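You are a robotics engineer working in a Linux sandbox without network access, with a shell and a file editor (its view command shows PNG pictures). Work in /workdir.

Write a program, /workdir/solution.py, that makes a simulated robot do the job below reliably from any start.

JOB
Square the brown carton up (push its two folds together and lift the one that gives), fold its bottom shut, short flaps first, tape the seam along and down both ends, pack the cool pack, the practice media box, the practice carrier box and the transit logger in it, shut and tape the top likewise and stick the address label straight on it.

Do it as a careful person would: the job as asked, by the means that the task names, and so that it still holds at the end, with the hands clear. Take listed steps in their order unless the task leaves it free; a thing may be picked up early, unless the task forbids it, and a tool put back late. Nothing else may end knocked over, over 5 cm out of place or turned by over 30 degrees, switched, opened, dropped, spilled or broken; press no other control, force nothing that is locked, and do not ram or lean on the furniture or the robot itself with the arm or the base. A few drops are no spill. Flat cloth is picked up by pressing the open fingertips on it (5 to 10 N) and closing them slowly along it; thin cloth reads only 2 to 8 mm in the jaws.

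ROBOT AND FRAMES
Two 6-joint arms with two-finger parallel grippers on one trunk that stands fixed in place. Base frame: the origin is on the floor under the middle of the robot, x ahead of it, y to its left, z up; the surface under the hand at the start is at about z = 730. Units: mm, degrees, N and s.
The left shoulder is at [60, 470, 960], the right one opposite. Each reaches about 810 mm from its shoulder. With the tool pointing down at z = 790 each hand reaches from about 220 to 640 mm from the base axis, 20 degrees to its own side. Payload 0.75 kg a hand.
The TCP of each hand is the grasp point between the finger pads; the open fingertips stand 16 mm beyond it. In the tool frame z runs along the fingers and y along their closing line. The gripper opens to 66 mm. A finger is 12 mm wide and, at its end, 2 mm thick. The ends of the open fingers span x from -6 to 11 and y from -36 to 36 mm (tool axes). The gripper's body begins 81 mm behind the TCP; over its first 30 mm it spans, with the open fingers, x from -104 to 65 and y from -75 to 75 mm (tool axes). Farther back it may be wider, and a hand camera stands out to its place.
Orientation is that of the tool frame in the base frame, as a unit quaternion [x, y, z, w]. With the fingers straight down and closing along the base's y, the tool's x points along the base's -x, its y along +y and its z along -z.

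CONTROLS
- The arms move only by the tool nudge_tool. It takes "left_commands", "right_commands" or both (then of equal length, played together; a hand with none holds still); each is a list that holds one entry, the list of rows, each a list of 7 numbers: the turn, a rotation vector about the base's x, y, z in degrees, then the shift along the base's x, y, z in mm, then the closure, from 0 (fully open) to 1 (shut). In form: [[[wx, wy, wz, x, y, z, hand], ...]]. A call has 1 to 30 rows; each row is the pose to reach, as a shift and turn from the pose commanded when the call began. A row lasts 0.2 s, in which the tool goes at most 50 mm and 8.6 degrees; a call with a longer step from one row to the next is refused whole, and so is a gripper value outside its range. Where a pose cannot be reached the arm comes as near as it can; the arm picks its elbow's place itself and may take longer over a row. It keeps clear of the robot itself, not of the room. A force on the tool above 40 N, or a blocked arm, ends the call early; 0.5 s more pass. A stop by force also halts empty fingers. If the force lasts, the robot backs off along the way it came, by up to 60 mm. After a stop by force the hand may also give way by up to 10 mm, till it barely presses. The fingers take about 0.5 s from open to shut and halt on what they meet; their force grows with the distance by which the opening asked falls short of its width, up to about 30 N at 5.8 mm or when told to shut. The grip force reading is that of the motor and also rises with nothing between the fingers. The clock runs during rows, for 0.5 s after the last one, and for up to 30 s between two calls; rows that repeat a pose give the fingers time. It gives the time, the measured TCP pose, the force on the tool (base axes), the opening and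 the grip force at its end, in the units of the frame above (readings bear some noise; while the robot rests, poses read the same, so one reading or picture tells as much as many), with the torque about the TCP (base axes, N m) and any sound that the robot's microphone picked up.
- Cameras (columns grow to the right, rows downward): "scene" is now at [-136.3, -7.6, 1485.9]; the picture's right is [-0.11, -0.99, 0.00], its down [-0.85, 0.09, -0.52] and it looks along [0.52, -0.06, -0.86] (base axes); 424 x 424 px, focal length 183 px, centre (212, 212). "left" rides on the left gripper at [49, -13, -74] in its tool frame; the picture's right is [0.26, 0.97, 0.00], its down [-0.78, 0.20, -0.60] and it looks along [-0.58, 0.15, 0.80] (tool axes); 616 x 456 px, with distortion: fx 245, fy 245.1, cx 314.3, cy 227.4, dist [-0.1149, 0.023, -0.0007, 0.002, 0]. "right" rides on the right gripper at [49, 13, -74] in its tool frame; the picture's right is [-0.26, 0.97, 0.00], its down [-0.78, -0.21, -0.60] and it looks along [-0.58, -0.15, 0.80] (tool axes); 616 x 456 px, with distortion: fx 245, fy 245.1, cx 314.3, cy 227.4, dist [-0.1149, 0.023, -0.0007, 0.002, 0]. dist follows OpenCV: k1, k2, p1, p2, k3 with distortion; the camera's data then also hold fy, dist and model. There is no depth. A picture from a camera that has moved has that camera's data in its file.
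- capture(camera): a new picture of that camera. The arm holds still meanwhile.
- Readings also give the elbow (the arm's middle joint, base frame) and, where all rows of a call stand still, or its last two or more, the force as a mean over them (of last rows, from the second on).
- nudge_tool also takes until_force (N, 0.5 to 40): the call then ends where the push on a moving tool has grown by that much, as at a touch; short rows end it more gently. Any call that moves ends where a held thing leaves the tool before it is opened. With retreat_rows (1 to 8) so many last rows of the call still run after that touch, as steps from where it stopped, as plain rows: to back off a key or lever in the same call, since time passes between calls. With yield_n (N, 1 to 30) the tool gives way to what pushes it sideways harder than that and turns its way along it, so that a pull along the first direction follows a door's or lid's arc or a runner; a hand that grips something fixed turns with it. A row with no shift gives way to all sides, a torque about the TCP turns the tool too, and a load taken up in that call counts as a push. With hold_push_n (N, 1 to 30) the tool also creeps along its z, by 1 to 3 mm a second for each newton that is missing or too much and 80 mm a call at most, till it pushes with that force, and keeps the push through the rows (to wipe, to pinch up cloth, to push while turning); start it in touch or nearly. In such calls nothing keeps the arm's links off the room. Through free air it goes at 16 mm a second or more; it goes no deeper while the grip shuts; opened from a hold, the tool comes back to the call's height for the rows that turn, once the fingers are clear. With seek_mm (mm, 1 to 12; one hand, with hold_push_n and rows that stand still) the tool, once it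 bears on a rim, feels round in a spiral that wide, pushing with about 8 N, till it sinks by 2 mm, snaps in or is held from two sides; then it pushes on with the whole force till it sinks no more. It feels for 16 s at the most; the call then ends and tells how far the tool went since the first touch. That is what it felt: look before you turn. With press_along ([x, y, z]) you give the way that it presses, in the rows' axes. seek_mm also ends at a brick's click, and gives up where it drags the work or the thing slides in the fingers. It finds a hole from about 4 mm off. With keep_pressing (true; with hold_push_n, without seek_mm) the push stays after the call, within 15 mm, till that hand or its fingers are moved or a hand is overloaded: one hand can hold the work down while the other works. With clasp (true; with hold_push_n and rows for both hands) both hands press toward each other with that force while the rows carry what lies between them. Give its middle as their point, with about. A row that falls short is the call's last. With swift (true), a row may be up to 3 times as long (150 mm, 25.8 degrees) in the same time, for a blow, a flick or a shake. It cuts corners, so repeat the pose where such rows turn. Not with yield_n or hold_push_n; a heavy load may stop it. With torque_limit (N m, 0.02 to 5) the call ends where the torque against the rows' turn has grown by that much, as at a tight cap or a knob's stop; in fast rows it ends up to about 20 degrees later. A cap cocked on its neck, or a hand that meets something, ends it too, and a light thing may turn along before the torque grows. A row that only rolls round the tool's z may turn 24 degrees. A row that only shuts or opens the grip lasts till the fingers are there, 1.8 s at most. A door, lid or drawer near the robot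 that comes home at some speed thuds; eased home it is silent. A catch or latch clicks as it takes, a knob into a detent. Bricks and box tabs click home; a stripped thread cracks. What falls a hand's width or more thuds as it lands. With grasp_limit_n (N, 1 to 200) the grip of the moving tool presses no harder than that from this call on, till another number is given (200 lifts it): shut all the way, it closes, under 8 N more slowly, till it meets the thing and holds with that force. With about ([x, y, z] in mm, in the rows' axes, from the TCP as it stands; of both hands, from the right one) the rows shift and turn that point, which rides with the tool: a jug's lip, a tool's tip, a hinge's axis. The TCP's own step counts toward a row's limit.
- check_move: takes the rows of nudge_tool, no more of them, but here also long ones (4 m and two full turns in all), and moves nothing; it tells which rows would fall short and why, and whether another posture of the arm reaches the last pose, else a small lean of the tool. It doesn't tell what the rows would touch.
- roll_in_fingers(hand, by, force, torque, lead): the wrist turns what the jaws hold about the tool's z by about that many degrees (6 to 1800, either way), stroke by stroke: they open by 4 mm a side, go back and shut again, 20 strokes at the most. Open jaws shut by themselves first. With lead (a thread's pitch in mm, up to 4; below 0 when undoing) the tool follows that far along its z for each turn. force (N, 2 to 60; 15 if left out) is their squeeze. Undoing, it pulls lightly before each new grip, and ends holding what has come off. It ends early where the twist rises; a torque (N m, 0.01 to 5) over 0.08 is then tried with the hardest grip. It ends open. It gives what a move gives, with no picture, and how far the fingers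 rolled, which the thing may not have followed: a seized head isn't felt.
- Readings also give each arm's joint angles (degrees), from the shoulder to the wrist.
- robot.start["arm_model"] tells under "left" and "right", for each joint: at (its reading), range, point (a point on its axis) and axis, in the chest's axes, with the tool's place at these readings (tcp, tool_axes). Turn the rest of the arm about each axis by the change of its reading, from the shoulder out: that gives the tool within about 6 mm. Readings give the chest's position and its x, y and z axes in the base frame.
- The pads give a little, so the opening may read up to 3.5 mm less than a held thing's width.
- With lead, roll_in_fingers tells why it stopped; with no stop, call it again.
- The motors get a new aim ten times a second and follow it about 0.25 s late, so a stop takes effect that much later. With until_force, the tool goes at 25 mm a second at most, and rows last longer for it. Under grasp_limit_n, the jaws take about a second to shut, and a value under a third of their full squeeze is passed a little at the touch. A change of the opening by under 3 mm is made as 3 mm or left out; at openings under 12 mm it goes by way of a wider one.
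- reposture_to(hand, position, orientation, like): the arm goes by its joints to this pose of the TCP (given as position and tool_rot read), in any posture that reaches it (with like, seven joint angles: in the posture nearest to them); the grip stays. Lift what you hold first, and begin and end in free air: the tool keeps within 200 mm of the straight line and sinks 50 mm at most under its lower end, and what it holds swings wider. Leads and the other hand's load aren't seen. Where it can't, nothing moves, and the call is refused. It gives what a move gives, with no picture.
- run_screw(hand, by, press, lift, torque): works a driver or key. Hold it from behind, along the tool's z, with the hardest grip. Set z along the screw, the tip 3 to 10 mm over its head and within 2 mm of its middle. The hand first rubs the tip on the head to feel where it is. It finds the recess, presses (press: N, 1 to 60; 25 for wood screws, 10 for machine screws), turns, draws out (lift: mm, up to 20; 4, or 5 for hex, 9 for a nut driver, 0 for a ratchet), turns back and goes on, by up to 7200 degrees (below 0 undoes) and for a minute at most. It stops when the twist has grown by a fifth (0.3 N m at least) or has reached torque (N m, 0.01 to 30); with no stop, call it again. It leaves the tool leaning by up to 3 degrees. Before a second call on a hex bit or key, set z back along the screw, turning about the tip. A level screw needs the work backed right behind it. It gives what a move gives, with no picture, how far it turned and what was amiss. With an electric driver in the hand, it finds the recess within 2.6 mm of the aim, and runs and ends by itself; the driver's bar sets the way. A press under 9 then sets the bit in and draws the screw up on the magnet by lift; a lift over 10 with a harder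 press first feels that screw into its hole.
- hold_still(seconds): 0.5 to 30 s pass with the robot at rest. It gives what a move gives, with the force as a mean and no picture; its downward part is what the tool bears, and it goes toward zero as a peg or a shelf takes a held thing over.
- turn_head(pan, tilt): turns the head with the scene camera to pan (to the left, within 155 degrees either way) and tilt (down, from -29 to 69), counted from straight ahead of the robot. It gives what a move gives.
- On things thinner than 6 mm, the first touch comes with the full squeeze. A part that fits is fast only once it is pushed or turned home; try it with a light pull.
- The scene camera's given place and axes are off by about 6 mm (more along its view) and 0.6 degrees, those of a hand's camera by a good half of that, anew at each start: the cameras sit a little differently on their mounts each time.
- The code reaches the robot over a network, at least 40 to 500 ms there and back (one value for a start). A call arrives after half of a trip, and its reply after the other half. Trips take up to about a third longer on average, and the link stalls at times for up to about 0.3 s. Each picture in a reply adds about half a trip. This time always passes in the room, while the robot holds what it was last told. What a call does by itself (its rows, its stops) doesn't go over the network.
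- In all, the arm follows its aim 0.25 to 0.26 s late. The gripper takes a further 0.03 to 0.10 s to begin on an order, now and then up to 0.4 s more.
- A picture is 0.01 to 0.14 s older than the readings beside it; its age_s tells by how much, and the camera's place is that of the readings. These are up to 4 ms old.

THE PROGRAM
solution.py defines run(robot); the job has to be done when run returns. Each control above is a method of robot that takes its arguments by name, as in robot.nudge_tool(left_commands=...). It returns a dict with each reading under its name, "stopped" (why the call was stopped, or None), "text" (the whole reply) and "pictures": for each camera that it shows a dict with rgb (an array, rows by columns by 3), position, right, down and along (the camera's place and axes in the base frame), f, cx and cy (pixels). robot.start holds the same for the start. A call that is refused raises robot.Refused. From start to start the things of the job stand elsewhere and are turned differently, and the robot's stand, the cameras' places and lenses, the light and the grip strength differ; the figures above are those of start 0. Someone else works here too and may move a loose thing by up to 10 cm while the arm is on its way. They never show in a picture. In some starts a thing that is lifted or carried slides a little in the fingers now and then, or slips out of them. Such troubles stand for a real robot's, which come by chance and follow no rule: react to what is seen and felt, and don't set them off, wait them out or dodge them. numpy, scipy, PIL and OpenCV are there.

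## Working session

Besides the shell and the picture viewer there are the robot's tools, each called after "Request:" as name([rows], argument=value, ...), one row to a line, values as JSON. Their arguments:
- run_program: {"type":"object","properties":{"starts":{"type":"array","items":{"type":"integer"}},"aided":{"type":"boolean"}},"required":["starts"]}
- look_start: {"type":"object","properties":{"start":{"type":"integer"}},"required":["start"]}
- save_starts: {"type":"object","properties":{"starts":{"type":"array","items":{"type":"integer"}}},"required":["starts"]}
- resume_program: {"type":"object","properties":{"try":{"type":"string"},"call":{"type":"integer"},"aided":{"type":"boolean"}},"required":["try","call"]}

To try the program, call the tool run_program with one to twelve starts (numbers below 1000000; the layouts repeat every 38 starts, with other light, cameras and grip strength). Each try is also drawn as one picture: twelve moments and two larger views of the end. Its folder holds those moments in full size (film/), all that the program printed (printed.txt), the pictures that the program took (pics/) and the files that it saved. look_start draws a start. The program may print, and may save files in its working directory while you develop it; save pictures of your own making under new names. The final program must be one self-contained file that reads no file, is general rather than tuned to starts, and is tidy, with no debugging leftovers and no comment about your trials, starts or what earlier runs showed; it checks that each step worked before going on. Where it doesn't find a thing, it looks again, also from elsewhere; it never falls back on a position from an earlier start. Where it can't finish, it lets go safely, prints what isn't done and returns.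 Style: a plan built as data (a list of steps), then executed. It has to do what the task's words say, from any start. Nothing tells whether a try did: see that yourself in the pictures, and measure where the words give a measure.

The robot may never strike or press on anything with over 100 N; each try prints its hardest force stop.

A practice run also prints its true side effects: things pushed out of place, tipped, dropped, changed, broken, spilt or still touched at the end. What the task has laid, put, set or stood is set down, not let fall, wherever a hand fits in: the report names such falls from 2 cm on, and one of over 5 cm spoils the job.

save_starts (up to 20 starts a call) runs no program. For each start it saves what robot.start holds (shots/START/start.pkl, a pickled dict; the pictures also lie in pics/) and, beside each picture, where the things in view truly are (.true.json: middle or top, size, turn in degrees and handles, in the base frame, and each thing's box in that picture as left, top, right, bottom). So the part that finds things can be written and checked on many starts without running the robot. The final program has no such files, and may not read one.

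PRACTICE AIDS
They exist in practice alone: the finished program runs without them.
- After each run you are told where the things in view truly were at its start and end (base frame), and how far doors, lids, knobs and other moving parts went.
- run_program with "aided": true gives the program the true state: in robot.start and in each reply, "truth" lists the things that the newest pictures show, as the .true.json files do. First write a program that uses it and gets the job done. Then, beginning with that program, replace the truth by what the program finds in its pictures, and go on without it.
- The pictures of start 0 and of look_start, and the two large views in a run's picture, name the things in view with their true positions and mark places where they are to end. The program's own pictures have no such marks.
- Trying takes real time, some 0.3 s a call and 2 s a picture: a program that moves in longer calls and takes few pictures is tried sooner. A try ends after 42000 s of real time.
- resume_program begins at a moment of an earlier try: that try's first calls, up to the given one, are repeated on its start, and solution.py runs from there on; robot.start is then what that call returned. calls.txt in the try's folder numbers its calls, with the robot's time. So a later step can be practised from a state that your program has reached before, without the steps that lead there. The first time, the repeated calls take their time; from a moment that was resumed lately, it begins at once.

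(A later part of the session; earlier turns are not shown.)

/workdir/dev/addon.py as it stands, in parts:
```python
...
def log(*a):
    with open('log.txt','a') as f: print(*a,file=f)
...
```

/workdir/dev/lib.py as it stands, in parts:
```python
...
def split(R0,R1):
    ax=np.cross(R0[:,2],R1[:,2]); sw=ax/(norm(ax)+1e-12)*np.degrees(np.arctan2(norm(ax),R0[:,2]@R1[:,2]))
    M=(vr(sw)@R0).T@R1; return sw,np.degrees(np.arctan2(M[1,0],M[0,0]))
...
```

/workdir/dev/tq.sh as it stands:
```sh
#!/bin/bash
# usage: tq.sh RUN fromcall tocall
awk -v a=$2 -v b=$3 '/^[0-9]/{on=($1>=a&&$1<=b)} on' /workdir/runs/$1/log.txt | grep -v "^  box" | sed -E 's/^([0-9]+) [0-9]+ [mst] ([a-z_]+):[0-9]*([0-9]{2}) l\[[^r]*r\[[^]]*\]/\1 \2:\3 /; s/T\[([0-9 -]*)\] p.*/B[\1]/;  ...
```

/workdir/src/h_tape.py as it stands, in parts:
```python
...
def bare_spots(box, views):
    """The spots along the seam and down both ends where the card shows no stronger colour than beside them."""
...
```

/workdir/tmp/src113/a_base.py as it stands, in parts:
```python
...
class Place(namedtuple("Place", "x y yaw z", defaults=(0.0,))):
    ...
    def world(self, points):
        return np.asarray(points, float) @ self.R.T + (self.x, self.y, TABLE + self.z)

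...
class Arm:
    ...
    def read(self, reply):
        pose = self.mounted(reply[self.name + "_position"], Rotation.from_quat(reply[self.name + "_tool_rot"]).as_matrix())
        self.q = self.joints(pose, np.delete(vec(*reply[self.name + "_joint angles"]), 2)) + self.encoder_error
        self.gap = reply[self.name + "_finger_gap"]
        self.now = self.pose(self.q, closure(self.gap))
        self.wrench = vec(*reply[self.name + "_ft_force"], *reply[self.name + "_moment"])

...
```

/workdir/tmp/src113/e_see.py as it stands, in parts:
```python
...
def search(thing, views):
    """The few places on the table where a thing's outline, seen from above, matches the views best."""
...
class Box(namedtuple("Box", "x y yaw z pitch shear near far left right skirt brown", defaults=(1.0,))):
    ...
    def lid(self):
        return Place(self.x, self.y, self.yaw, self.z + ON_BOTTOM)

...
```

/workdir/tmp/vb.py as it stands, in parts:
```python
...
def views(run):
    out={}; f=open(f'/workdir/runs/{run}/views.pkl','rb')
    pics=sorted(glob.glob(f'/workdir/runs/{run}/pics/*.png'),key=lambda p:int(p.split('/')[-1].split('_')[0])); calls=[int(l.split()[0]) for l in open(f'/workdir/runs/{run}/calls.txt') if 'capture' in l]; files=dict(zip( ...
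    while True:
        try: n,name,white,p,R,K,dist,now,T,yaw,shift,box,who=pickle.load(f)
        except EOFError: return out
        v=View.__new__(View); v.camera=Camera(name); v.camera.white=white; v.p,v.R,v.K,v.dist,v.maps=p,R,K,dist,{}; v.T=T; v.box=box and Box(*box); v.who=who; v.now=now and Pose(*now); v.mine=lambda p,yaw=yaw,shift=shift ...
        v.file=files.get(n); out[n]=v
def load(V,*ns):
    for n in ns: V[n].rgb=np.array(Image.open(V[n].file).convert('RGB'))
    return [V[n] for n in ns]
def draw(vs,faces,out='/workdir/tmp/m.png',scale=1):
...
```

```bash
cd /workdir && sed -n '/^def slide_box/,/^def fold_short/p' src/g_carton.py | head -120; grep -n "^def " src/g_carton.py
```

```text
def slide_box(job, spot, within):
    """Slide the standing carton to a spot."""
    rig = job.rig

    def hands(middle, gap=0.0):
        relief = np.clip(3 * (max(job.box.yaw, spot.yaw) - 18), 0, 45)  # keeps the left wrist off its stops
        return {arm: clasp(arm, middle, rot_z(job.box.shear), tilt, gap, 0 if gap else 6, Z * (33 - roll / 2), roll, 180)
                for arm, tilt, roll in zip(rig.arms, (16, 26), (relief, 0))}

    for _ in range(3):
        if job.box.middle.distance(spot) < within:
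            return
        start = job.approach(None, lambda box: hands(raised(box.middle, 70), 55), lambda box: hands(box.middle, 22)).middle
        end = spot._replace(z=start.z)
        rig.move(hands(start), speed=6)
        rig.move(hands(raised(start, 3)), hands(raised(end, 3)), speed=8, turn=2)
        rig.move(hands(end), speed=5)
        rig.move(hands(end, 25), hands(raised(end, 70), 55), speed=15)
        job.box = job.box._replace(**end._asdict())
        job.see_box()
    if job.box.middle.distance(spot) > 2 * within:
        raise Trouble("the carton does not slide to its spot")


def turn_over(job):
    """Set the carton on its taped bottom: the left hand turns it, the shut right one is the pivot."""
    rig, (left, right) = job.rig, job.rig.arms

    def hands(middle, angle, gap=0.0):
        force, turn = 0 if gap else 7, rot_y(-angle) @ rot_z(job.box.shear)
        pivot = turn @ (0, -HALF_LENGTH, -19) + Y * HALF_LENGTH
        return {left: clasp(left, middle, turn, 14 * cos_sin(angle)[0], gap, force, Z * -19),
                right: clasp(right, middle, np.eye(3), 14, gap, force, pivot, spin=180, grip=SHUT)}

    start = job.approach(None, lambda box: hands(raised(box.middle, 100), 0, 70), lambda box: hands(box.middle, 0, 25)).middle
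    end = job.folding_spot._replace(z=ON_BOTTOM)
    high = end._replace(z=180)
    rig.move(hands(start, 0), speed=6)
    rig.move(hands(raised(start, 40), 0), hands(high, 0), speed=10, turn=2)
    rig.move(*(hands(high, angle) for angle in range(15, 181, 15)), turn=5)
    rig.move(hands(raised(end, 15), 180), speed=10)
    rig.move(hands(raised(end, -2), 180), speed=4)
    rig.move(hands(raised(end, 4), 180, 25), hands(raised(end, 160), 180, 70), speed=15)
    job.box, job.taped = Box(*end, 0, -job.box.shear, 0, 0, 0, 0, ON_BOTTOM), False
    job.see_box()


# ---------------------------------------------------------------- the flaps

LOCKING = 19  # from this fold on, a long flap keeps the short ones down


def inspect(job):
    """Look at the carton from both ends, to see how far its flaps are folded."""
    job.travel({arm: job.box.lid.tip((0, 185 * arm.side, 55), sideways(arm, 80)) for arm in job.rig.arms})
    views, free = job.rig.look("scene", *job.rig.arms), dict.fromkeys(FLAPS, 24)
    box, agreement = job.box.fitted(views, **free)
    if agreement < 0.9:
        raise Trouble("the carton does not stand as it should")
    if not job.taped:
        upright = box._replace(near=min(box.near, 0), far=min(box.far, 0))
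        box = box.or_else(upright.fitted(views, x=0, y=0, yaw=0, near=16, far=16)[0], views)
    job.box = box._replace(**{flap: min(getattr(box, flap), 90) for flap in FLAPS})
    return views


def spread_flaps(job):
    """Bend the long flaps outward, to let the hand in."""
    rig = job.rig

    def hands(box, angle, back=0.0, up=0.0):
        c, s = cos_sin(angle)
        station = {}
        for arm in rig.arms:
            mirror = vec(-arm.side, 1, 1)
            outward = vec(c, 0, -s) * mirror
            point = vec(75 + 55 * s, 0, 55 * c + up) * mirror - outward * (back + 4)
            R = rot_y(arm.side * (12 - angle / 10)) @ sideways(arm, 40)
            station[arm] = box.rim.tip(point, R, ZERO if back else outward * 4.5, SHUT)
        return station

    box = job.approach(None, lambda box: hands(box, 0, 16, 70))
    rig.move(hands(box, 0, 16), speed=25)
    rig.settle(*rig.arms)
    rig.move(*(hands(box, angle) for angle in (0, 15, 30, 45)), speed=8)
    rig.move(hands(box, 5, 10), hands(box, 0, 12, 70), speed=15)
    job.box = box._replace(near=-14, far=-14)
    inspect(job)
    if max(job.box.near, job.box.far) > -6:
        raise Trouble("the long flaps do not stay apart")


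def fold_short_flaps(job):
5:def sliding_way(job):
18:def slide_flat(job):
46:def buckle(job):
82:def open_up(job):
104:def square_up(job):
163:def clasp(arm, middle, turn, tilt, gap=0.0, force=0.0, spot=ZERO, roll=0.0, spin=0.0, grip=OPEN):
171:def raised(place, by):
175:def stand_up(job):
195:def slide_box(job, spot, within):
219:def turn_over(job):
247:def inspect(job):
261:def spread_flaps(job):
287:def fold_short_flaps(job):
310:def on_long_flap(box, side, angle, y, R, radius=56.0, off=0.0, press=0.0, finger=0):
319:def fold_far_flap(job):
360:def fold_near_flap(job):
```

```bash
cd /workdir && cat > tmp/a.py <<'E'
exec(open('/workdir/tmp/vb.py').read())
V=views('117_start201')
rows=[]
for ns in ((404,405,406),(415,416,417)):
    vs=load(V,*ns)
    box=V[419].box if ns[0]>410 else V[411].box
    print(box, bare_spots(box,vs))
    spots=[box.lid.world(np.array([[(x-2,-113.5,-d-2),(x+2,-113.5,-d-2),(x+2,-113.5,-d+2),(x-2,-113.5,-d+2)] for d in (12,22,32,40) for x in (-38,-12,12,38)]))]
    draw(vs,spots); rows.append(np.array(Image.open('/workdir/tmp/m.png')))
Image.fromarray(np.vstack(rows)).save('/workdir/tmp/m.png')
E
python3 tmp/a.py; sed -n 163,194p src/g_carton.py; sed -n 317,326p runs/117_start201/log.txt | grep -v box | cut -c1-200;  sed -n 353,360p runs/117_start201/log.txt | grep -v "  box" | cut -c1-200
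```

```text
Box(x=np.float64(457.92), y=np.float64(-125.64000000000003), yaw=np.float64(36.220000000000006), z=np.float64(126.0), pitch=np.float64(0.0), shear=np.float64(-2.4), near=np.float64(88.56), far=np.float64(88.56), left=np.float64(85.44), right=90, skirt=np.float64(126.0), brown=np.float64(1.0)) [(-113.5, -12)]
Box(x=np.float64(457.44), y=np.float64(-122.12000000000002), yaw=np.float64(39.18), z=np.float64(126.0), pitch=np.float64(0.0), shear=np.float64(4.119999999999999), near=np.float64(88.56), far=np.float64(88.56), left=np.float64(86.88), right=np.float64(81.12), skirt=np.float64(126.0), brown=np.float64(1.0)) []
def clasp(arm, middle, turn, tilt, gap=0.0, force=0.0, spot=ZERO, roll=0.0, spin=0.0, grip=OPEN):
    """Fingertips against an end wall of the carton, which is turned by turn about its middle."""
    R = turn @ rot_y(roll) @ sideways(arm, 90 - tilt) @ rot_z(spin)
    inward = -arm.side * turn[:, 1]
    edge = np.clip(29 * R[:, 0] @ inward, -5, 5)
    return middle.pose(turn @ spot - inward * (HALF_LENGTH + gap), R, vec(edge, 0, FINGER), inward * force, grip)


def raised(place, by):
    return place._replace(z=place.z + by)


def stand_up(job):
    """Turn the lying carton so that its bottom flaps point up."""
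    rig, (left, right) = job.rig, job.rig.arms

    def hands(middle, angle, gap=0.0, force=7.0):
        shared = dict(middle=middle, turn=rot_y(angle), gap=gap, force=0 if gap else force, spot=Z * 26)
        return {left: clasp(left, tilt=16, roll=-45, **shared),
                right: clasp(right, tilt=16 * (1 - angle / 45), roll=45, spin=180, **shared)}

    start = job.approach(None, lambda box: hands(raised(box.middle, 80), 0, 60), lambda box: hands(box.middle, 0, 25), shear=4).middle
    end = job.folding_spot._replace(z=ON_FLAPS)
    rig.move(hands(start, 0), speed=6)
    rig.move(hands(raised(start, 30), 0), speed=10)
    rig.move(*(hands(raised(end, 50), angle) for angle in range(0, 91, 15)), hands(raised(end, 12), 90), speed=14, turn=5)
    rig.move(hands(raised(end, -3), 90), speed=4)
    rig.move(hands(end, 90, 25), hands(raised(end, 120), 90, 90), speed=15)
    job.box = job.box._replace(**end._asdict(), pitch=0)
    job.see_box(shear=4)


486 847 t slide_box:1409 l[-10 170 26]e[0 0 0] r[-24 -150 76]e[1 1 34]  
490 850 t slide_box:1409 l[-12 169 26]e[-2 -1 0] r[-14 -158 78]e[-1 1 34]  
494 853 t slide_box:1409 l[-13 169 28]e[-2 -1 1] r[-6 -162 79]e[-1 2 33]F[14 2 20]  
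498 856 m slide_box:1409 l[-10 136 -42]e[-1 0 1] r[5 -135 -45]e[-1 3 -23]  
```

View /workdir/tmp/m.png

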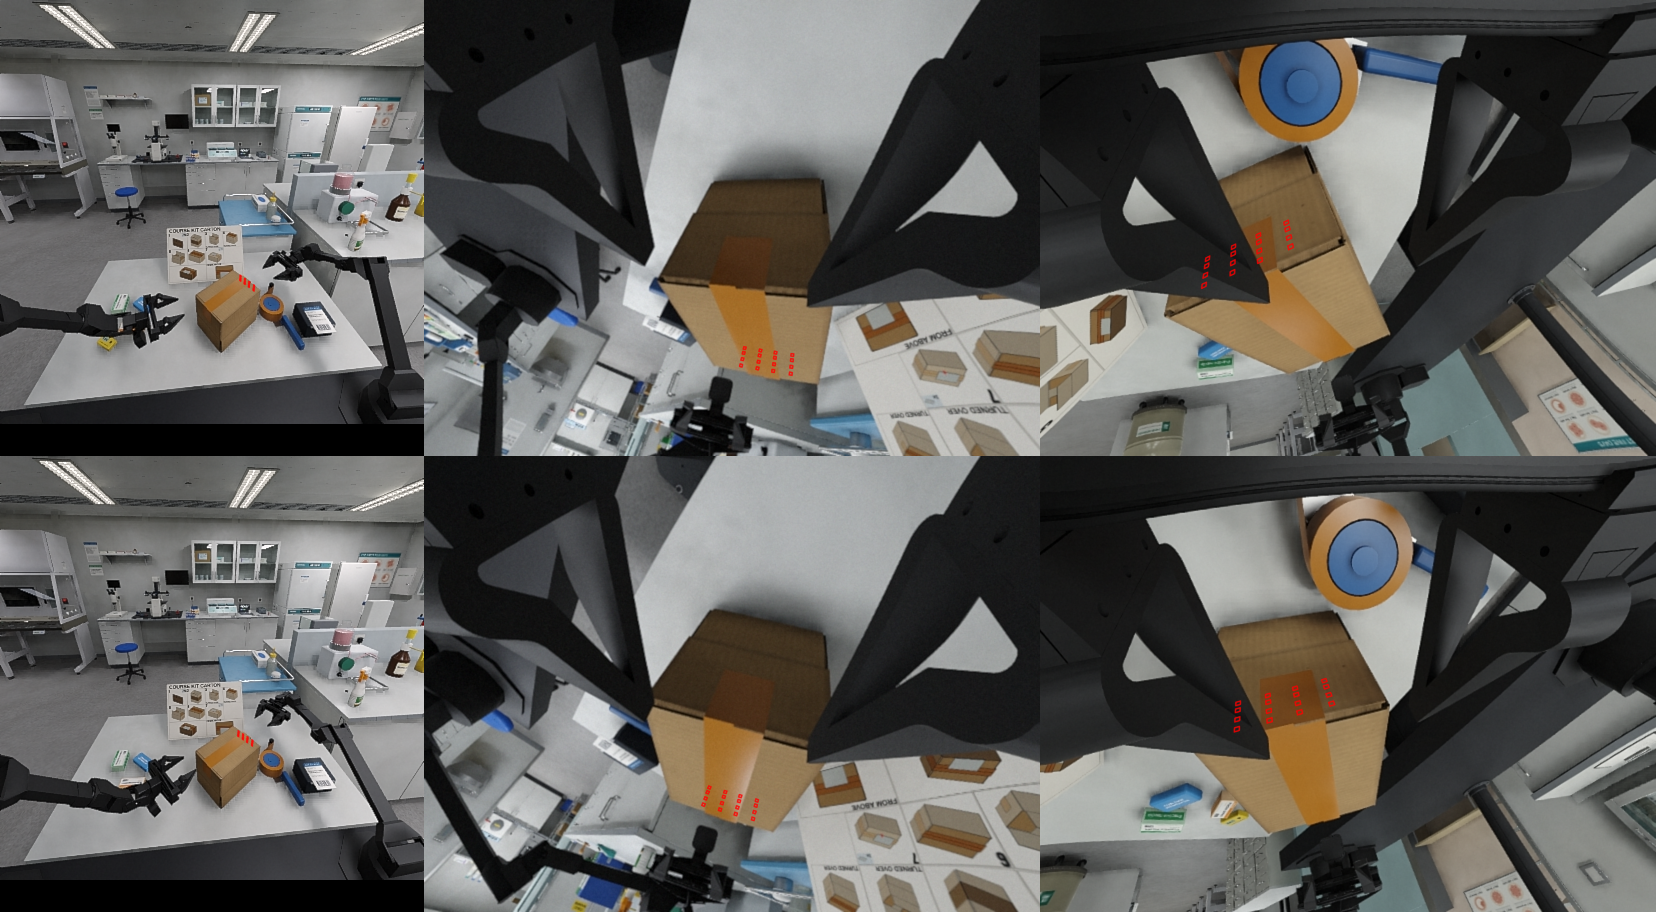

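```bash
cd /workdir && cat > dev/dw3.py <<'E'
import sys,glob,re
for run in sys.argv[1:]:
  for f in sorted(glob.glob(f'/workdir/runs/{run}_start*/log.txt')):
    out=[];cur=None;step=''
    L=open(f).read().split('\n')
    for i,l in enumerate(L):
        if l.startswith('=='): step=l.split()[1]
        m=re.match(r'\d+ \d+ \w (\w+):(\d+)',l)
        if not m: continue
        if m[1]=='down_the_end':
            if cur is None: cur=[step];out.append(cur)
            r=re.search(r'roller\[(.*?)\]',l); g=re.search(r'gun \[(.*?)\] \[(.*?)\] T\[(.*?)\]',L[i+1])
            x,y,z=r[1].split() if r else '???'
            s=f"{y},{z}{'*' if 'rip' in l else ''}"
            if g and len(cur)>1: t=g[3].split(); e=g[1].split(); s+=f"(p{t[3]}/{round(float(e[0]))} w{t[4]})" if len(cur)%2==0 else ''
            if g and len(cur)==1: s='o%s z%s'%(g[3].split()[0],g[3].split()[2])
            cur.append(s)
        else:
            if cur: cur.append('>'+m[1])
            cur=None
    for c in out: print(f.split('start')[1].split('/')[0],' '.join(c))
E
python3 dev/dw3.py 117
```

```text
119 7 o6 z16 133,-15(p1/0 w-4) 127,-19 126,-18(p0/-1 w-5) 124,-17 122,-14*(p0/0 w-7) 118,-18 111,-33*(p2/1 w-12) 105,-46 >cut
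119 17 o5 z15 133,-11(p1/-2 w0) 127,-15 125,-11(p-1/-3 w-3) 122,-7 115,-4*(p-3/-5 w-8) 112,-17* 109,-29*(p-4/-6 w-10) >cut
122 7 o4 z14 131,-12(p-2/-2 w-2) 125,-18 123,-14(p-2/-2 w-4) 121,-11* 120,-20*(p-1/-2 w-5) 118,-32* 116,-46(p-1/-1 w-7) 110,-49 103,-51(p1/0 w-13) >withdraw
122 7 o8 z17 134,-12(p1/0 w-1) 127,-16 127,-16*(p0/-1 w-2) 126,-21* 126,-35(p1/-1 w-2) 123,-35 115,-41(p1/0 w-8) 106,-38 94,-35(p3/1 w-13) 93,-33 92,-32(p3/1 w-14) >withdraw
122 7 o13 z13 134,-12(p6/3 w-5) 120,-15 118,-14(p5/2 w-5) 117,-11 114,-8(p4/2 w-7) 110,-6* 104,-18*(p4/1 w-11) 103,-27 100,-30(p2/0 w-12) 98,-32 95,-33(p3/0 w-15) >withdraw
122 7 o0 z11 133,-7(p0/-1 w-1) 124,-17 123,-15(p0/-2 w-2) 120,-11* 115,-19*(p-5/-7 w-6) 113,-34* >cut
122 17 o-2 z15 133,-12(p-6/-10 w-1) 131,-20* 130,-26(p-6/-10 w-2) 127,-26 122,-31*(p-5/-10 w-6) 116,-50* >cut
153 7 o2 z14 131,-9(p-2/-1 w-1) 130,-16* 127,-25*(p0/-1 w-4) 124,-38* 123,-52(p0/0 w-6) 117,-55 >withdraw
153 7 o3 z15 135,-13(p0/-1 w-2) 129,-17 128,-16(p-2/-2 w-3) 126,-13 123,-9*(p-3/-2 w-6) 120,-19* 116,-28*(p-1/-2 w-8) 113,-43 106,-45(p1/-1 w-14) >withdraw
153 7 o7 z14 133,-13(p0/-1 w-2) 128,-15 126,-13(p-2/-5 w-3) 123,-14 119,-9*(p-4/-6 w-7) 114,-21* 111,-30(p-3/-4 w-11) 103,-36 >cut
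153 17 o2 z13 135,-10(p-1/-3 w-1) 128,-12 126,-13(p-2/-6 w-2) 126,-17 123,-14*(p-3/-6 w-4) 119,-21 113,-38(p-7/-10 w-8) 106,-35* >cut
169 7 o3 z12 135,-8(p-6/-8 w-3) 128,-17 128,-15(p-6/-9 w-3) 126,-13* 126,-23*(p-8/-9 w-3) 125,-36 123,-41*(p-10/-12 w-4) 118,-58 115,-60(p-13/-16 w-8) 110,-58 102,-55(p-11/-16 w-13) >withdraw
169 7 o3 z13 132,-14(p-3/-6 w-3) 124,-11 123,-24*(p-5/-7 w-3) 122,-30 118,-41*(p-8/-12 w-5) 115,-56 111,-59(p-10/-15 w-8) 105,-57 >cut
169 17 o6 z13 133,-10(p-4/-6 w0) 122,-16 120,-13(p-5/-7 w-2) 118,-8 114,-3*(p-5/-8 w-5) 109,-12 104,-19*(p-7/-12 w-9) 102,-28* >cut
190 7 o-2 z10 133,-12(p1/-2 w-1) 127,-17 125,-14(p0/-2 w-2) 118,-11* 116,-23(p-6/-8 w-6) 114,-22 111,-22(p-6/-8 w-9) 104,-21* >cut
194 7 o0 z10 134,-7(p0/-1 w0) 126,-17 126,-17(p1/-1 w-1) 125,-15* 124,-17*(p0/-2 w-1) 123,-31 123,-32(p0/-2 w-2) 119,-35* 118,-50(p-4/-5 w-3) 114,-52 >cut
194 17 o-2 z10 136,-14(p-1/-3 w0) 126,-16 125,-14*(p0/-2 w-1) 124,-20* 124,-36(p-1/-3 w-1) 123,-43* 122,-62*(p-2/-4 w-1) >cut
199 7 o-1 z10 133,-10(p-1/-2 w0) 124,-19* 123,-29*(p0/-2 w0) 122,-41* 121,-57(p-3/-4 w-2) 118,-62 >cut
201 7 o2 z17 132,-8(p1/-2 w-1) 129,-18* 125,-26*(p-4/-11 w-2) 125,-39 123,-47(p-6/-11 w-2) 112,-50 98,-46(p-9/-16 w-3) 97,-42 96,-40(p-9/-17 w-4) 96,-40 >withdraw
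201 7 o1 z19 135,-15(p-8/-16 w-1) 118,-17 114,-15(p-8/-16 w-1) 114,-14 112,-15*(p-10/-18 w-1) 111,-21 111,-34*(p-10/-18 w-1) 111,-47* >cut
207 7 o1 z9 132,-12(p0/-2 w0) 124,-20 123,-19*(p0/-2 w-1) 122,-23 122,-35(p0/-2 w-1) 122,-36 122,-37*(p-1/-2 w-2) 121,-50 121,-52(p-1/-2 w-2) 116,-54 107,-57(p-4/-4 w-9) >cut
207 17 o0 z10 133,-16(p-1/-1 w0) 122,-20 121,-18*(p0/-1 w-1) 120,-24 120,-24(p0/-2 w-1) 119,-27 119,-26(p-1/-2 w-1) 118,-26 114,-25(p-1/-2 w-4) 106,-24* >cut
56 7 o2 z14 135,-9(p0/-1 w-1) 123,-17 121,-14(p-2/-3 w-3) 120,-11 117,-7*(p-2/-2 w-5) 115,-14* 112,-26*(p-1/-2 w-7) 109,-42 102,-47(p0/-1 w-11) >cut
56 17 o-3 z13 135,-11(p-9/-11 w-1) 125,-11 124,-17*(p-8/-11 w-1) 124,-25* 123,-42*(p-9/-11 w-2) 119,-59* >cut
```

```bash
cd /workdir && cat > dev/dw3.py <<'E'
import sys,glob,re
for run in sys.argv[1:]:
  for f in sorted(glob.glob(f'/workdir/runs/{run}_start*/log.txt')):
    out=[];cur=None;step=''
    L=open(f).read().split('\n')
    clock={int(l.split()[0]):float(l.split()[1]) for l in open(f.replace('log','calls')) if l[0].isdigit()}
    for i,l in enumerate(L):
        if l.startswith('=='): step=l.split()[1]
        m=re.match(r'(\d+) \d+ \w (\w+):(\d+)',l)
        if not m: continue
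        if m[2]=='down_the_end':
            if cur is None: cur=[step];out.append(cur)
            r=re.search(r'roller\[(.*?)\]',l); g=re.search(r'gun \[(.*?)\] \[(.*?)\] T\[(.*?)\]',L[i+1])
            if not (r and g): cur.append('?'); continue
            z=int(r[1].split()[2]); w=float(g[1].split()[1]); wt=int(g[3].split()[4]); n=int(m[1])
            if len(cur)<3: w0=w
            cur.append(f"{z+(wt-w0)*3.1:.0f}/{z+(w-w0)*3.1:.0f}{'*'*l.count('rip')}"+(f"({clock[n]-clock[n-1]:.1f})" if len(cur)>2 else ''))
        else:
            if cur: cur.append('>'+m[2]+('*' if 'rip' in l else ''))
            cur=None
    for c in out: print(f.split('start')[1].split('/')[0],' '.join(c))
E
python3 dev/dw3.py 117
```

```text
119 7 3/2* -14/-15 -15/-22(1.3) -20/-16(1.2) -22/-17(1.3) -22/-25*(1.2) -33/-30(1.9) -57/-53*(1.8) -76/-70(2.1) >cut
119 17 4/8 -11/-11 -21/-17(1.6) -20/-21(1.1) -22/-18(1.4) -28/-31*(1.3) -45/-51*(2.1) -60/-65*(1.8) >cut*
122 7 9/5 -10/-12 -20/-22(2.2) -19/-21(1.7) -19/-22*(1.7) -28/-27*(2.4) -43/-40*(2.3) -60/-57(2.3) -72/-66(1.5) -84/-76(1.9) >withdraw
122 7 6/6* -12/-12 -16/-13(1.9) -19/-12*(1.4) -24/-20*(2.3) -38/-36(2.5) -44/-37(1.2) -62/-59(1.6) -72/-65(2.0) -72/-68(1.7) -70/-67(1.5) -72/-67(1.5) >withdraw
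122 7 -4/5 -19/-12 -19/-14(1.9) -21/-15(1.9) -21/-14(1.5) -21/-16(1.5) -26/-21*(1.6) -44/-38*(2.2) -56/-52(2.4) -59/-57(1.3) -67/-63(1.3) -71/-66(1.5) >withdraw
122 7 9/9 -9/-7 -19/-19(1.9) -21/-19(1.8) -20/-21*(1.5) -37/-41*(2.4) -52/-63*(2.4) >cut
122 17 5/6* -8/-12 -16/-15*(2.1) -25/-33(2.3) -31/-28(1.3) -42/-36*(1.5) -67/-67*(2.3) >cut
153 7 13/9* -2/-9 -12/-12*(2.1) -27/-24*(2.7) -44/-39*(2.6) -61/-55(2.6) -73/-71(1.5) >withdraw
153 7 8/5 -11/-13 -19/-24(2.1) -18/-23(1.7) -21/-17(1.7) -20/-23*(1.7) -33/-28*(2.5) -45/-45*(2.5) -69/-64(2.5) -81/-73(2.0) >withdraw
153 7 4/6* -17/-13 -22/-27(2.0) -20/-21(1.8) -27/-30(1.7) -28/-34*(1.9) -46/-52*(2.5) -62/-70(2.5) -77/-73(1.7) >cut
153 17 7/11 -13/-10 -15/-10(2.1) -19/-11(1.6) -23/-15(1.7) -26/-25*(1.7) -36/-34(2.5) -62/-60(2.1) -69/-71*(1.9) >cut*
169 7 9/10* -3/-8 -9/-15(2.4) -10/-4(1.3) -8/-13*(1.5) -18/-23*(2.1) -31/-34(2.1) -39/-36*(1.4) -62/-66(2.2) -70/-57(1.5) -71/-58(1.6) -81/-83(1.5) >withdraw
169 7 9/5* -14/-14 -11/-6(1.5) -24/-29*(1.5) -33/-35(2.2) -47/-43*(1.7) -65/-67(2.1) -74/-62(1.5) -81/-90(1.5) >cut
169 17 6/9 -10/-10 -19/-18(1.8) -19/-24(1.8) -17/-20(1.5) -18/-18*(1.7) -34/-32(2.2) -47/-53*(1.5) -59/-65*(1.8) >cut*
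190 7 4/6* -13/-12 -18/-14(1.5) -18/-20(1.4) -25/-25*(1.3) -40/-43(2.1) -39/-44(1.1) -48/-45(1.1) -53/-58*(1.1) >cut
194 7 9/12 -10/-7 -20/-17(1.5) -23/-19(1.1) -21/-19*(1.1) -23/-23*(1.9) -40/-37(1.9) -41/-36(1.0) -44/-42*(0.9) -62/-57(1.9) -70/-72(1.0) >cut
194 17 6/7 -18/-14 -20/-18(1.3) -21/-17*(1.1) -27/-25*(1.9) -43/-34(1.5) -50/-48*(1.1) -69/-64*(1.5) >cut
199 7 2/6 -15/-10 -24/-22*(1.5) -34/-32*(2.2) -49/-46*(1.9) -68/-60(1.9) -73/-65(1.1) >cut
201 7 11/8* -8/-8 -18/-20*(2.1) -29/-29*(2.4) -42/-39(2.4) -50/-61(1.6) -56/-64(1.5) -52/-60(2.3) -51/-54(1.7) -49/-52(1.5) -49/-56(1.4) >withdraw
201 7 6/4 -10/-15 -9/-17(2.4) -10/-13(2.2) -9/-11(1.8) -10/-18*(1.5) -19/-23(2.4) -29/-39*(2.2) -45/-50*(2.4) >cut
207 7 6/5 -12/-12 -20/-19(1.5) -22/-22*(1.5) -26/-26(2.1) -38/-38(1.9) -39/-40(1.1) -44/-40*(1.1) -57/-53(2.1) -59/-56(1.3) -67/-61(1.1) -85/-83(1.5) >cut
207 17 3/5 -18/-16 -22/-21(1.7) -23/-12*(1.7) -29/-28(2.2) -29/-29(1.1) -32/-33(1.1) -31/-31(1.3) -34/-34(1.0) -39/-39(1.2) -50/-53*(1.5) >cut*
56 7 10/9 -9/-9 -20/-23(1.6) -20/-18(1.3) -17/-17(1.4) -19/-22*(1.3) -26/-33*(2.0) -44/-47*(2.0) -63/-63(2.0) -78/-77(1.2) >cut
56 17 13/8* -10/-11 -10/-13(1.3) -16/-20*(1.1) -24/-28*(1.9) -44/-47*(1.6) -68/-68*(1.5) >cut
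```

```bash
cd /workdir && grep -n "take_gun\|!!" runs/117_start169/log.txt | awk -F'[: ]' '{printf "%s ", $2}'; echo; dev/tq.sh 117_start169 255 345 125 | grep -v "slide_box\|inspect" | head -70
```

```text
247 250 254 255 258 259 261 262 263 264 265 267 268 269 271 272 274 277 279 !! 380 383 387 388 391 392 394 395 396 397 398 400 403 405 827 830 832 833 837 838 840 841 842 842 843 845 848 850 

255 take_gun:06 e[3 2 4]g38  find tape gun [410 -451 5] T[404 -451 5 29 0]
258 take_gun:06 e[1 0 0]g38 
259 take_gun:13 e[1 -1 7]g38F[-7 -2 31] 
260 ease:34 e[0 0 0]g38 
261 take_gun:15 e[0 0 0]g22 
262 take_gun:10 e[0 -1 1]g38 
263 take_gun:11 e[-3 -1 -1]g38 
264 take_gun:12 e[0 0 1]g38 
265 take_gun:13 e[4 1 7]g38F[-8 0 28] 
266 ease:34 e[1 -1 1]g38 
267 take_gun:15 e[2 -1 1]g22 
268 take_gun:10 e[2 0 1]g38 
269 take_gun:11 e[0 -1 -1]g38 
271 take_gun:12 e[-1 0 0]g38 
272 take_gun:13 e[-2 -1 3]g38F[-10 0 27] 
273 ease:34 e[0 0 0]g38 
274 take_gun:15 e[0 0 0]g20  gun(-1.2 2. ) T[5 -1 9 -1 1]
277 take_gun:18 e[0 -1 3]g19 roller[-279 -286 -56] 
279 take_gun:19 e[-2 0 1]g19 roller[-65 -302 319] 
281 tape_seam:37 e[0 0 4]g19 roller[2 -149 74]  gun(-2.3 2.2) T[9 3 7 0 0] gun [-1.9 1.9] [5 6 6] T[9 3 7 0 0]
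285 up_the_end:98 e[1 -1 8]g19 roller[5 -140 -43] 
286 up_the_end:99 e[1 -1 0]g19 roller[2 -143 -51] 
287 up_the_end:00 e[0 -1 -2]g19 roller[0 -130 -53] 
288 up_the_end:02 e[-1 10 -3]g20 roller[-3 -118 -53] 
289 up_the_end:02 e[-2 15 -6]g21 roller[-4 -113 -52] 
290 up_the_end:02 e[-2 20 -6]g21 roller[-4 -108 -50] 
291 up_the_end:02 e[-3 23 -6]g22 roller[-6 -102 -46] 
292 withdraw:62 e[0 1 -2]g19 roller[-4 -136 -48] 
293 withdraw:63 e[0 1 -5]g19 roller[-5 -134 30] 
293 withdraw:64 e[0 1 -5]g19 roller[-5 -134 30]  gun(2.8 2. ) T[13 3 8 4 1] gun [3. 1.8] [9 6 -10] T[13 4 8 4 0]
297 up_the_end:98 e[0 0 -2]g19 roller[-4 -142 -52] 
297 up_the_end:99 e[0 0 -2]g19 roller[-4 -142 -52] 
298 up_the_end:00 e[0 0 -4]g19 roller[-4 -129 -54] 
299 up_the_end:02 e[-1 9 -4]g20 roller[-6 -120 -54] 
300 up_the_end:02 e[-1 14 -6]g21 roller[-9 -113 -53] 
301 up_the_end:02 e[-2 19 -5]g21 roller[-9 -107 -49] 
302 up_the_end:02 e[-3 23 -5]g22 roller[-10 -99 -46] 
303 withdraw:62 e[0 -5 -1]g21 roller[5 -111 -48] 
304 withdraw:63 e[3 0 -4]g19 rip roller[5 -99 30] 
304 withdraw:64 e[3 0 -4]g19 roller[5 -99 30]  gun(4.1 2.4) T[15 4 8 7 0] gun [4.2 2.2] [11 7 -14] T[15 4 7 6 0]
308 up_the_end:98 e[1 -6 28]g29 rip roller[22 -119 -18] 
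310 up_the_end:99 e[2 -6 13]g28 rip roller[16 -97 -27] 
311 up_the_end:00 e[1 6 19]g26 rip roller[15 -68 -22] 
312 up_the_end:02 e[-1 21 18]g26 roller[11 -47 -21] 
313 up_the_end:02 e[-3 27 18]g25 roller[7 -39 -17] 
314 up_the_end:02 e[-3 33 19]g24 roller[6 -32 -13] 
315 up_the_end:02 e[-4 38 18]g23 roller[4 -26 -9] 
317 withdraw:62 e[1 1 16]g19 roller[14 14 11] 
318 withdraw:63 e[2 7 10]g19 roller[14 19 49] 
320 withdraw:64 e[2 -1 10]g19 roller[11 15 50] 
!! no tape comes off the gun
321 let_go:35 e[3 -7 19]g19 snap roller[25 49 85] 
322 let_go:36 e[4 -4 16]g19 roller[0 52 91] 
323 let_go:37 e[6 -1 14]g19 roller[-9 32 89] 
324 put_gun_back:27 e[9 -12 34]g19 roller[-45 -338 395]  gun(-4.3 1.4) T[13 4 14 -2 0] SHORT 326 right hand arm can: row 15 (
328 let_go:35 e[0 -1 -1]g19 roller[-148 -443 186] 
329 let_go:36 e[11 -9 -7]g19 roller[-114 -424 198] 
330 let_go:37 e[2 -1 0]g19 roller[-139 -448 202] 
331 put_gun_back:27 e[-1 -2 1]g19 roller[-54 -296 318]  gun(-4.3 1.9) T[14 2 14 -2 1]
334 put_gun_back:33 e[3 0 -2]g18 roller[-269 -285 -48] 
334 put_gun_back:34 e[3 0 -2]g18 roller[-269 -285 -48] 
336 put_gun_back:35 e[6 -2 4]g18 roller[41 -390 -123] 
337 set_down:24 e[6 -1 2]g18 roller[72 -398 -116] 
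339 set_down:25 e[-1 -1 0]g18 roller[65 -397 -121] 
340 set_down:27 e[-1 -1 4]g18 roller[65 -398 -130] 
341 set_down:30 e[-4 -7 4]g37 
342 set_down:31 e[-8 -2 -3]g38 
343 let_go:44 e[-3 -1 -2] 
```

```bash
cd /workdir && cat dev/addon.py; cat src/mk.py; sed -n '/^class View/,/^def /p' src/c_cal.py; cat src/i_label.py | sed -n '/^def stick_label/,$p' | head -40
```

```text
# ======== DEV ADD-ON
import pickle,time,sys,base64,zlib
np.set_printoptions(precision=1,suppress=True,linewidth=220,legacy='1.21')
def I(v): return '['+' '.join('%d'%round(x) for x in np.ravel(v))+']'
def log(*a):
    with open('log.txt','a') as f: print(*a,file=f)
def caller():
    f=sys._getframe(2)
    while f.f_code.co_name in('travel','approach','park','<lambda>','wrapped','move','settle','find','see_box','lay','<dictcomp>','<listcomp>'): f=f.f_back
    return f.f_code.co_name,f.f_lineno
def true_box(T):
    th=[180-t['now'] if 'back' in n else t['now'] for n,t in T.items() if n.endswith('wall')]; th=th[0] if th else 90
    c,s=cos_sin(th); M={'front':vec(0,75*c,-75*s-1.75),'back':vec(0,-75*c,75*s+1.75),'left':vec(0,110+1.75*s,1.75*c),'right':vec(0,-110-1.75*s,-1.75*c)}; A=[];B=[]
    for n,t in T.items():
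        w=n.split()
        if n=='brown carton': A.append(M['front']); B.append(t['centre'])
        elif w[-1]=='wall': A.append(M[w[2]]); B.append(t['centre'])
        elif w[-1]=='flap': A.append(M[w[2]]+X*(1 if w[3]=='top' else -1)*(50.75 if w[2] in('front','back') else 47)); B.append(t['pivot'])
    if len(A)<3: return '?'
    A=np.array(A);B=SPY.mine(np.array(B,float)); R=Rotation.align_vectors(B-B.mean(0),A-A.mean(0))[0].as_matrix(); O=B.mean(0)-R@A.mean(0)-Z*TABLE
    fl=' '.join(''.join(w[0] for w in n.split()[2:4])+'%d'%t['now'] for n,t in sorted(T.items(),key=lambda a:a[0].split()[::-1]) if 'flap' in n and abs(t['now'])>2.5)
    yaw=bearing(-R[0,1],R[1,1]); u=rot_z(-yaw)@R[:,0]
    return f"T{I((*O[:2],yaw,O[2]))} p{bearing(-u[2],u[0]):.0f} r{R[2,1]*57.3:.0f} s{th-90:.0f} {fl}"
def true_place(thing,T,raw=False):
    n={GUN:'blue tape gun',FLAT:'brown carton'}.get(thing,thing.name); t=T.get(n)
    if not t: return None
    p=vec(*(t['handles'][0] if thing is GUN else t['centre'])); yaw=t['yaw']+90*(thing in(LABEL,FLAT))
    return p if raw else vec(*SPY.mine(p)[:2],yaw+SPY.yaw,p[2]-TABLE,t['tilt'])
class Spy:
    def __init__(s,robot): s.r=robot; s.start=robot.start; s.Refused=robot.Refused; s.n=0; s.T={}; s.all={}; s.yaw=0; s.shift=ZERO; s.clock=0
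    def mine(s,p): return p@rot_z(s.yaw).T+s.shift
    def __getattr__(s,name):
        def call(**k):
            s.n+=1; o=getattr(s.r,name)(**k)
            if name=='capture': s.T.update({t['name']:t for t in o.get('truth',[])}); s.all.update(s.T)
            else: s.T={}; s.clock=o.get('clock',0)
            if o.get('stopped'): log('  STOP',s.n,o['stopped'][:400])
            for l in o['text'].splitlines():
                if 'short' in l: log('  SHORT',s.n,l[:10],l[50:170])
            return o
        return call
def note(rig,kind):
    fn,line=caller(); job=JOB; F=job.box.rim if job.box and not job.box.pitch and fn not in('pick','take_gun') else job.places.get(FLAT,ROOM) if fn in('buckle','slide_flat') else ROOM
    heard=rig.heard[HEARD[0]:] if len(rig.heard)>=HEARD[0] else rig.heard; HEARD[0]=len(rig.heard); n=SPY.n; extra=''
    if fn in WATCH and kind=='m':
        SPY.capture(camera='scene'); extra=true_box(SPY.T)
        for a,h in job.held.items():
            t=true_place(h[0],SPY.T); extra+=' held'+I(t) if t is not None else ''
            if h[0] is GUN and t is not None:
                t=SPY.T['blue tape gun']; o,c=(SPY.mine(vec(*p)) for p in (t['handles'][0],t['centre'])); G=a.now.R@GUN_HOLD.T; w=np.degrees(np.cross(unit((93,17.5,0)),unit((c-o)@G)))
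                extra='R'+I(job.box.lid.local(c+G@rotation(w)@vec(141,-50.5,0)))+'w'+I(w[1:])+' '+extra
    if GUNS and job.held.get(rig.right,[0])[0] is GUN and job.box: extra='roller'+I(GUNS[-1].roller())+' '+extra
    log(n,'%.0f'%SPY.clock,kind,f'{fn}:{line}',*[a.name[0]+I(F.local(a.now.tip))+'e'+I((a.now.tip-a.goal.tip)@F.R)+('g%.0f'%a.gap if a.gap<64 else '')+('F'+I(a.wrench[:3]) if norm(a.wrench[:3])>22 else '')+('b'+I(a.bias*10) if abs(a.bias[1:3]).max()>.6 else '') for a in rig.arms],heard.strip(),extra)
def wrap(cls,name,after):
    f=getattr(cls,name)
    def wrapped(s,*a,**k):
        r=f(s,*a,**k); after(s,r,*a); return r
    setattr(cls,name,wrapped)
HEARD=[0]; GUNS=[]; JOB=SPY=None
wrap(Rig,'move',lambda s,r,*a:note(s,'m')); wrap(Rig,'travel',lambda s,r,*a:note(s,'t')); wrap(Rig,'settle',lambda s,r,*a:note(s,'s'))
wrap(Job,'find',lambda s,r,t,*a:log('  find',t.name,I(r[:3]),*['T'+I(p) for p in [true_place(t,SPY.T)] if p is not None]))
wrap(Box,'fitted',lambda s,r,*a:log('  box',I(r[0][:4]),'s%.0f'%r[0].shear,I(r[0][6:10]),'%.2f'%r[1],true_box(SPY.T)))
wrap(HeldGun,'__init__',lambda s,r,*a:GUNS.append(s))
def gun_truth(s,r,*a):
    t=SPY.T.get('blue tape gun'); out=''
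    if t:
        o,c=(GUN_HOLD@s.arm.now.R.T@(SPY.mine(vec(*p))-s.arm.now.p) for p in (t['handles'][0],t['centre'])); w=np.degrees(np.cross(unit((93,17.5,0)),unit(c-o))); out='T'+I((*(o+rotation(w)@vec(46,0,0)),*w[1:]))
    log('  gun',vec(*r),I(GUN_HOLD@s.in_tool(GUN_ROLLER,r)-GUN_ROLLER+GUN_GRIP),out)
wrap(HeldGun,'seen_slip',gun_truth)
_lab=see_label
def see_label(job):
    g=label_spot(job.box)
    try: r=_lab(job); log('  label',r); return r
    finally: t=true_place(LABEL,SPY.T); t is None or log('   true',I(g.local(vec(*t[:2],t[3]+TABLE))),'%.1f'%(t[2]-g.yaw),t[4])
_bare=bare_spots
def bare_spots(*a): r=_bare(*a); log('  bare',r); return r
def keep(rig,views,*a):
    with open('views.pkl','ab') as f:
        for k,v in enumerate(views): pickle.dump((SPY.n-len(views)+1+k,v.camera.name,v.camera.white,v.p,v.R,v.K,v.dist,v.camera.arm and tuple(v.camera.arm.now),dict(SPY.T),SPY.yaw,SPY.shift,JOB.box and tuple(JOB.box),caller()),f)
wrap(Rig,'look',keep)
THINGS={t.name:t for t in (*ITEMS,GUN,LABEL,FLAT)}
def flat(o):
    if isinstance(o,Thing): return ('thing',o.name)
    if isinstance(o,Arm): return ('arm',o.name)
    if isinstance(o,dict): return ('dict',[(flat(k),flat(v)) for k,v in o.items()])
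    if isinstance(o,(tuple,list,set)): return (type(o).__name__,[flat(x) for x in o])
    return ('raw',o)
def grow(o):
    k,v=o
    if k=='raw': return v
    if k=='thing': return THINGS[v]
    if k=='arm': return getattr(JOB.rig,v)
    if k=='dict': return {grow(a):grow(b) for a,b in v}
    v=[grow(x) for x in v]; return {'tuple':tuple,'list':list,'set':set}[k](v) if k in('tuple','list','set') else globals()[k](*v)
def holders(): return [JOB,*JOB.rig.arms,*JOB.rig.cameras.values()]
def run(robot):
    global JOB,SPY
    SPY=Spy(robot); JOB=job=Job(SPY); t0=time.time(); first=0
    if STATE:
        name,SPY.n,SPY.yaw,SPY.shift,state=pickle.loads(zlib.decompress(base64.b64decode(STATE))); first=[s.name for s in PLAN].index(FIRST or name)
        for h,d in zip(holders(),state): vars(h).update(grow(d))
    for i,step in list(enumerate(PLAN+[Step('end',None)]))[first:]:
        if i>first:
            job.rig.read(SPY.hold_still(seconds=.5))
            pickle.dump((step.name,SPY.n,SPY.yaw,SPY.shift,[flat({k:v for k,v in vars(h).items() if k not in('rig','gun')}) for h in holders()]),open(f'ck{i}.pkl','wb'))
        log('==',i,step.name,'call',SPY.n,'clock %.0f'%SPY.clock,time.strftime('%T'))
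        if i>LAST or not step.action: break
        def action(*a):
            try: return step.action(*a)
            except Trouble as t: log('!!',t); raise
            except Exception: import traceback; log('!!',traceback.format_exc()); raise
        if not perform(job,step._replace(action=action,tries=min(step.tries,TRIES))): print('GAVE UP at',i); break
        if i==0 and SPY.all:
            P=[(true_place(t,SPY.all,1),p) for t,p in job.places.items()]; A=np.array([a[:2] for a,p in P if a is not None]); B=np.array([p[:2] for a,p in P if a is not None]); a,b=A-A.mean(0),B-B.mean(0)
            SPY.yaw=bearing((a[:,0]*b[:,1]-a[:,1]*b[:,0]).sum(),(a*b).sum()); SPY.shift=vec(*B.mean(0),0)-rot_z(SPY.yaw)@vec(*A.mean(0),0)
            log('frame',SPY.yaw,SPY.shift,*[t.name[-11:]+I(p[:3])+I(p[:2]-true_place(t,SPY.all)[:2]) for t,p in job.places.items() if true_place(t,SPY.all) is not None])
"""mk.py final | mk.py dev [LAST=n] [TRIES=n] [WATCH=a,b] [CK=runs/NNN_startS/ckI.pkl] [FIRST=name] [EXTRA=file]"""
import sys,glob,base64,zlib,pickle
s=''.join(open(f).read() for f in sorted(glob.glob('/workdir/src/[a-z]_*.py')))
if sys.argv[1]=='dev':
    o=dict(a.split('=') for a in sys.argv[2:]); st=None
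    if 'CK' in o: raw=open(o['CK'],'rb').read(); st=base64.b64encode(zlib.compress(raw)); print('resume',pickle.loads(raw)[:2])
    s+=open('/workdir/dev/addon.py').read()+f"LAST={o.get('LAST',99)}; TRIES={o.get('TRIES',9)}; WATCH={o.get('WATCH','').split(',')}; FIRST={o.get('FIRST')!r}; STATE={st!r}\n"
    if 'EXTRA' in o: s+=open(o['EXTRA']).read()
compile(s,'s','exec'); open('/workdir/solution.py','w').write(s)
class View:
    """One picture, with the true place of its camera."""

    def __init__(self, camera, picture):
        self.camera = camera
        self.rgb = np.asarray(picture["rgb"], np.uint8)
        self.K = np.diag([picture["f"], picture.get("fy", picture["f"]), 1.0])
        self.K[:2, 2] = picture["cx"] - 0.5, picture["cy"] - 0.5
        self.dist = vec(*picture.get("dist", [0] * 5))
        axes = np.column_stack([picture[key] for key in ("right", "down", "along")])
        self.given = Pose(vec(*picture["position"]), Rotation.from_matrix(axes).as_matrix())
        arm = camera.arm
        if arm:
            self.read_joints, self.gap = arm.q - arm.encoder_error, arm.gap
            tool, given = arm.pose(self.read_joints), arm.mounted(self.given.p, self.given.R)
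            self.given = Pose((given.p - tool.p) @ tool.R, tool.R.T @ given.R)
        self.maps = {}
        self.p = self.R = None
        self.place()

    def place(self):
        mount, arm = self.camera.mount_error, self.camera.arm
        self.p, self.R = self.given.p + mount[:3], rotation(mount[3:]) @ self.given.R
        if arm:
            tool = arm.pose(self.read_joints + arm.encoder_error)
            self.p, self.R = tool.p + tool.R @ self.p, tool.R @ self.R

    def project(self, points):
        local = (points - self.p) @ self.R
        flat = local[:, :2] / np.maximum(local[:, 2:], 5)
        x, y = flat.T
        r2 = np.minimum(x * x + y * y, 5)
        k1, k2, p1, p2, k3 = self.dist
        x, y = np.clip(flat, -2, 2).T
        skew = np.column_stack([2 * p1 * x * y + p2 * (r2 + 2 * x * x), p1 * (r2 + 2 * y * y) + 2 * p2 * x * y])
        return (flat * (1 + r2 * (k1 + r2 * (k2 + r2 * k3)))[:, None] + skew) * np.diag(self.K)[:2] + self.K[:2, 2]

    def rays(self, pixels):
        """Unit rays through the pixels, in the camera's axes."""
        pixels = np.asarray(pixels, float).reshape(-1, 1, 2)
        flat = cv2.undistortPointsIter(pixels, self.K, self.dist, None, None, (3, 40, 1e-4)).reshape(-1, 2)
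        rays = np.column_stack([flat, np.ones(len(flat))])
        return rays / np.linalg.norm(rays, axis=1, keepdims=True)


def features(view, views):
def stick_label(job):
    """The right hand lays the label down; the left one holds it there while the right one lets go."""
    rig, (left, right) = job.rig, job.rig.arms

    def laying(share, up=9.0):
        return {right: hanging(aim, heading, share, up)}

    def leaving(back, up):
        return {right: pinching(aim, heading, back, up, 0.75)}

    if right not in job.held:
        take_label(job)
    heading = job.held[right][2]
    for _ in range(3):
        spot = label_spot(job.see_box())
        aim = spot._replace(yaw=spot.yaw - LABEL_SWING)
        job.travel({**laying(1, 45), **pressing(left, spot)}, speed=20, turn=4)
        if label_spot(job.box.fitted(rig.look("scene"))[0]).distance(spot) < 14:
            break
        job.park(left, right)
    rig.move(laying(1, 22), speed=8)
    rig.settle(right)
    rig.move(*map(laying, np.linspace(1, 0, 9)), speed=4)
    for _ in range(3):
        lengthwise, crosswise = see_label(job)
        askew = lengthwise + (lengthwise - crosswise) / 12
        if abs(askew) < 1.5:
            break
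        aim = aim._replace(yaw=aim.yaw - askew)
        rig.move(laying(0.1), laying(0), speed=4, turn=2)
    rig.move(pressing(left, spot, 25, 25), speed=15)
    rig.move(pressing(left, spot, 25, -2, 9), speed=5, hold=3)
    del job.held[right]
    job.box = job.box._replace(brown=0.7)
    right.load, right.carried = NO_LOAD
    rig.move(leaving(0, 14), hold=2)
    rig.move(leaving(45, 18), speed=4)
    rig.move({**leaving(60, 90), **pressing(left, spot)}, speed=12)
    job.park(right)
    see_label(job)
```

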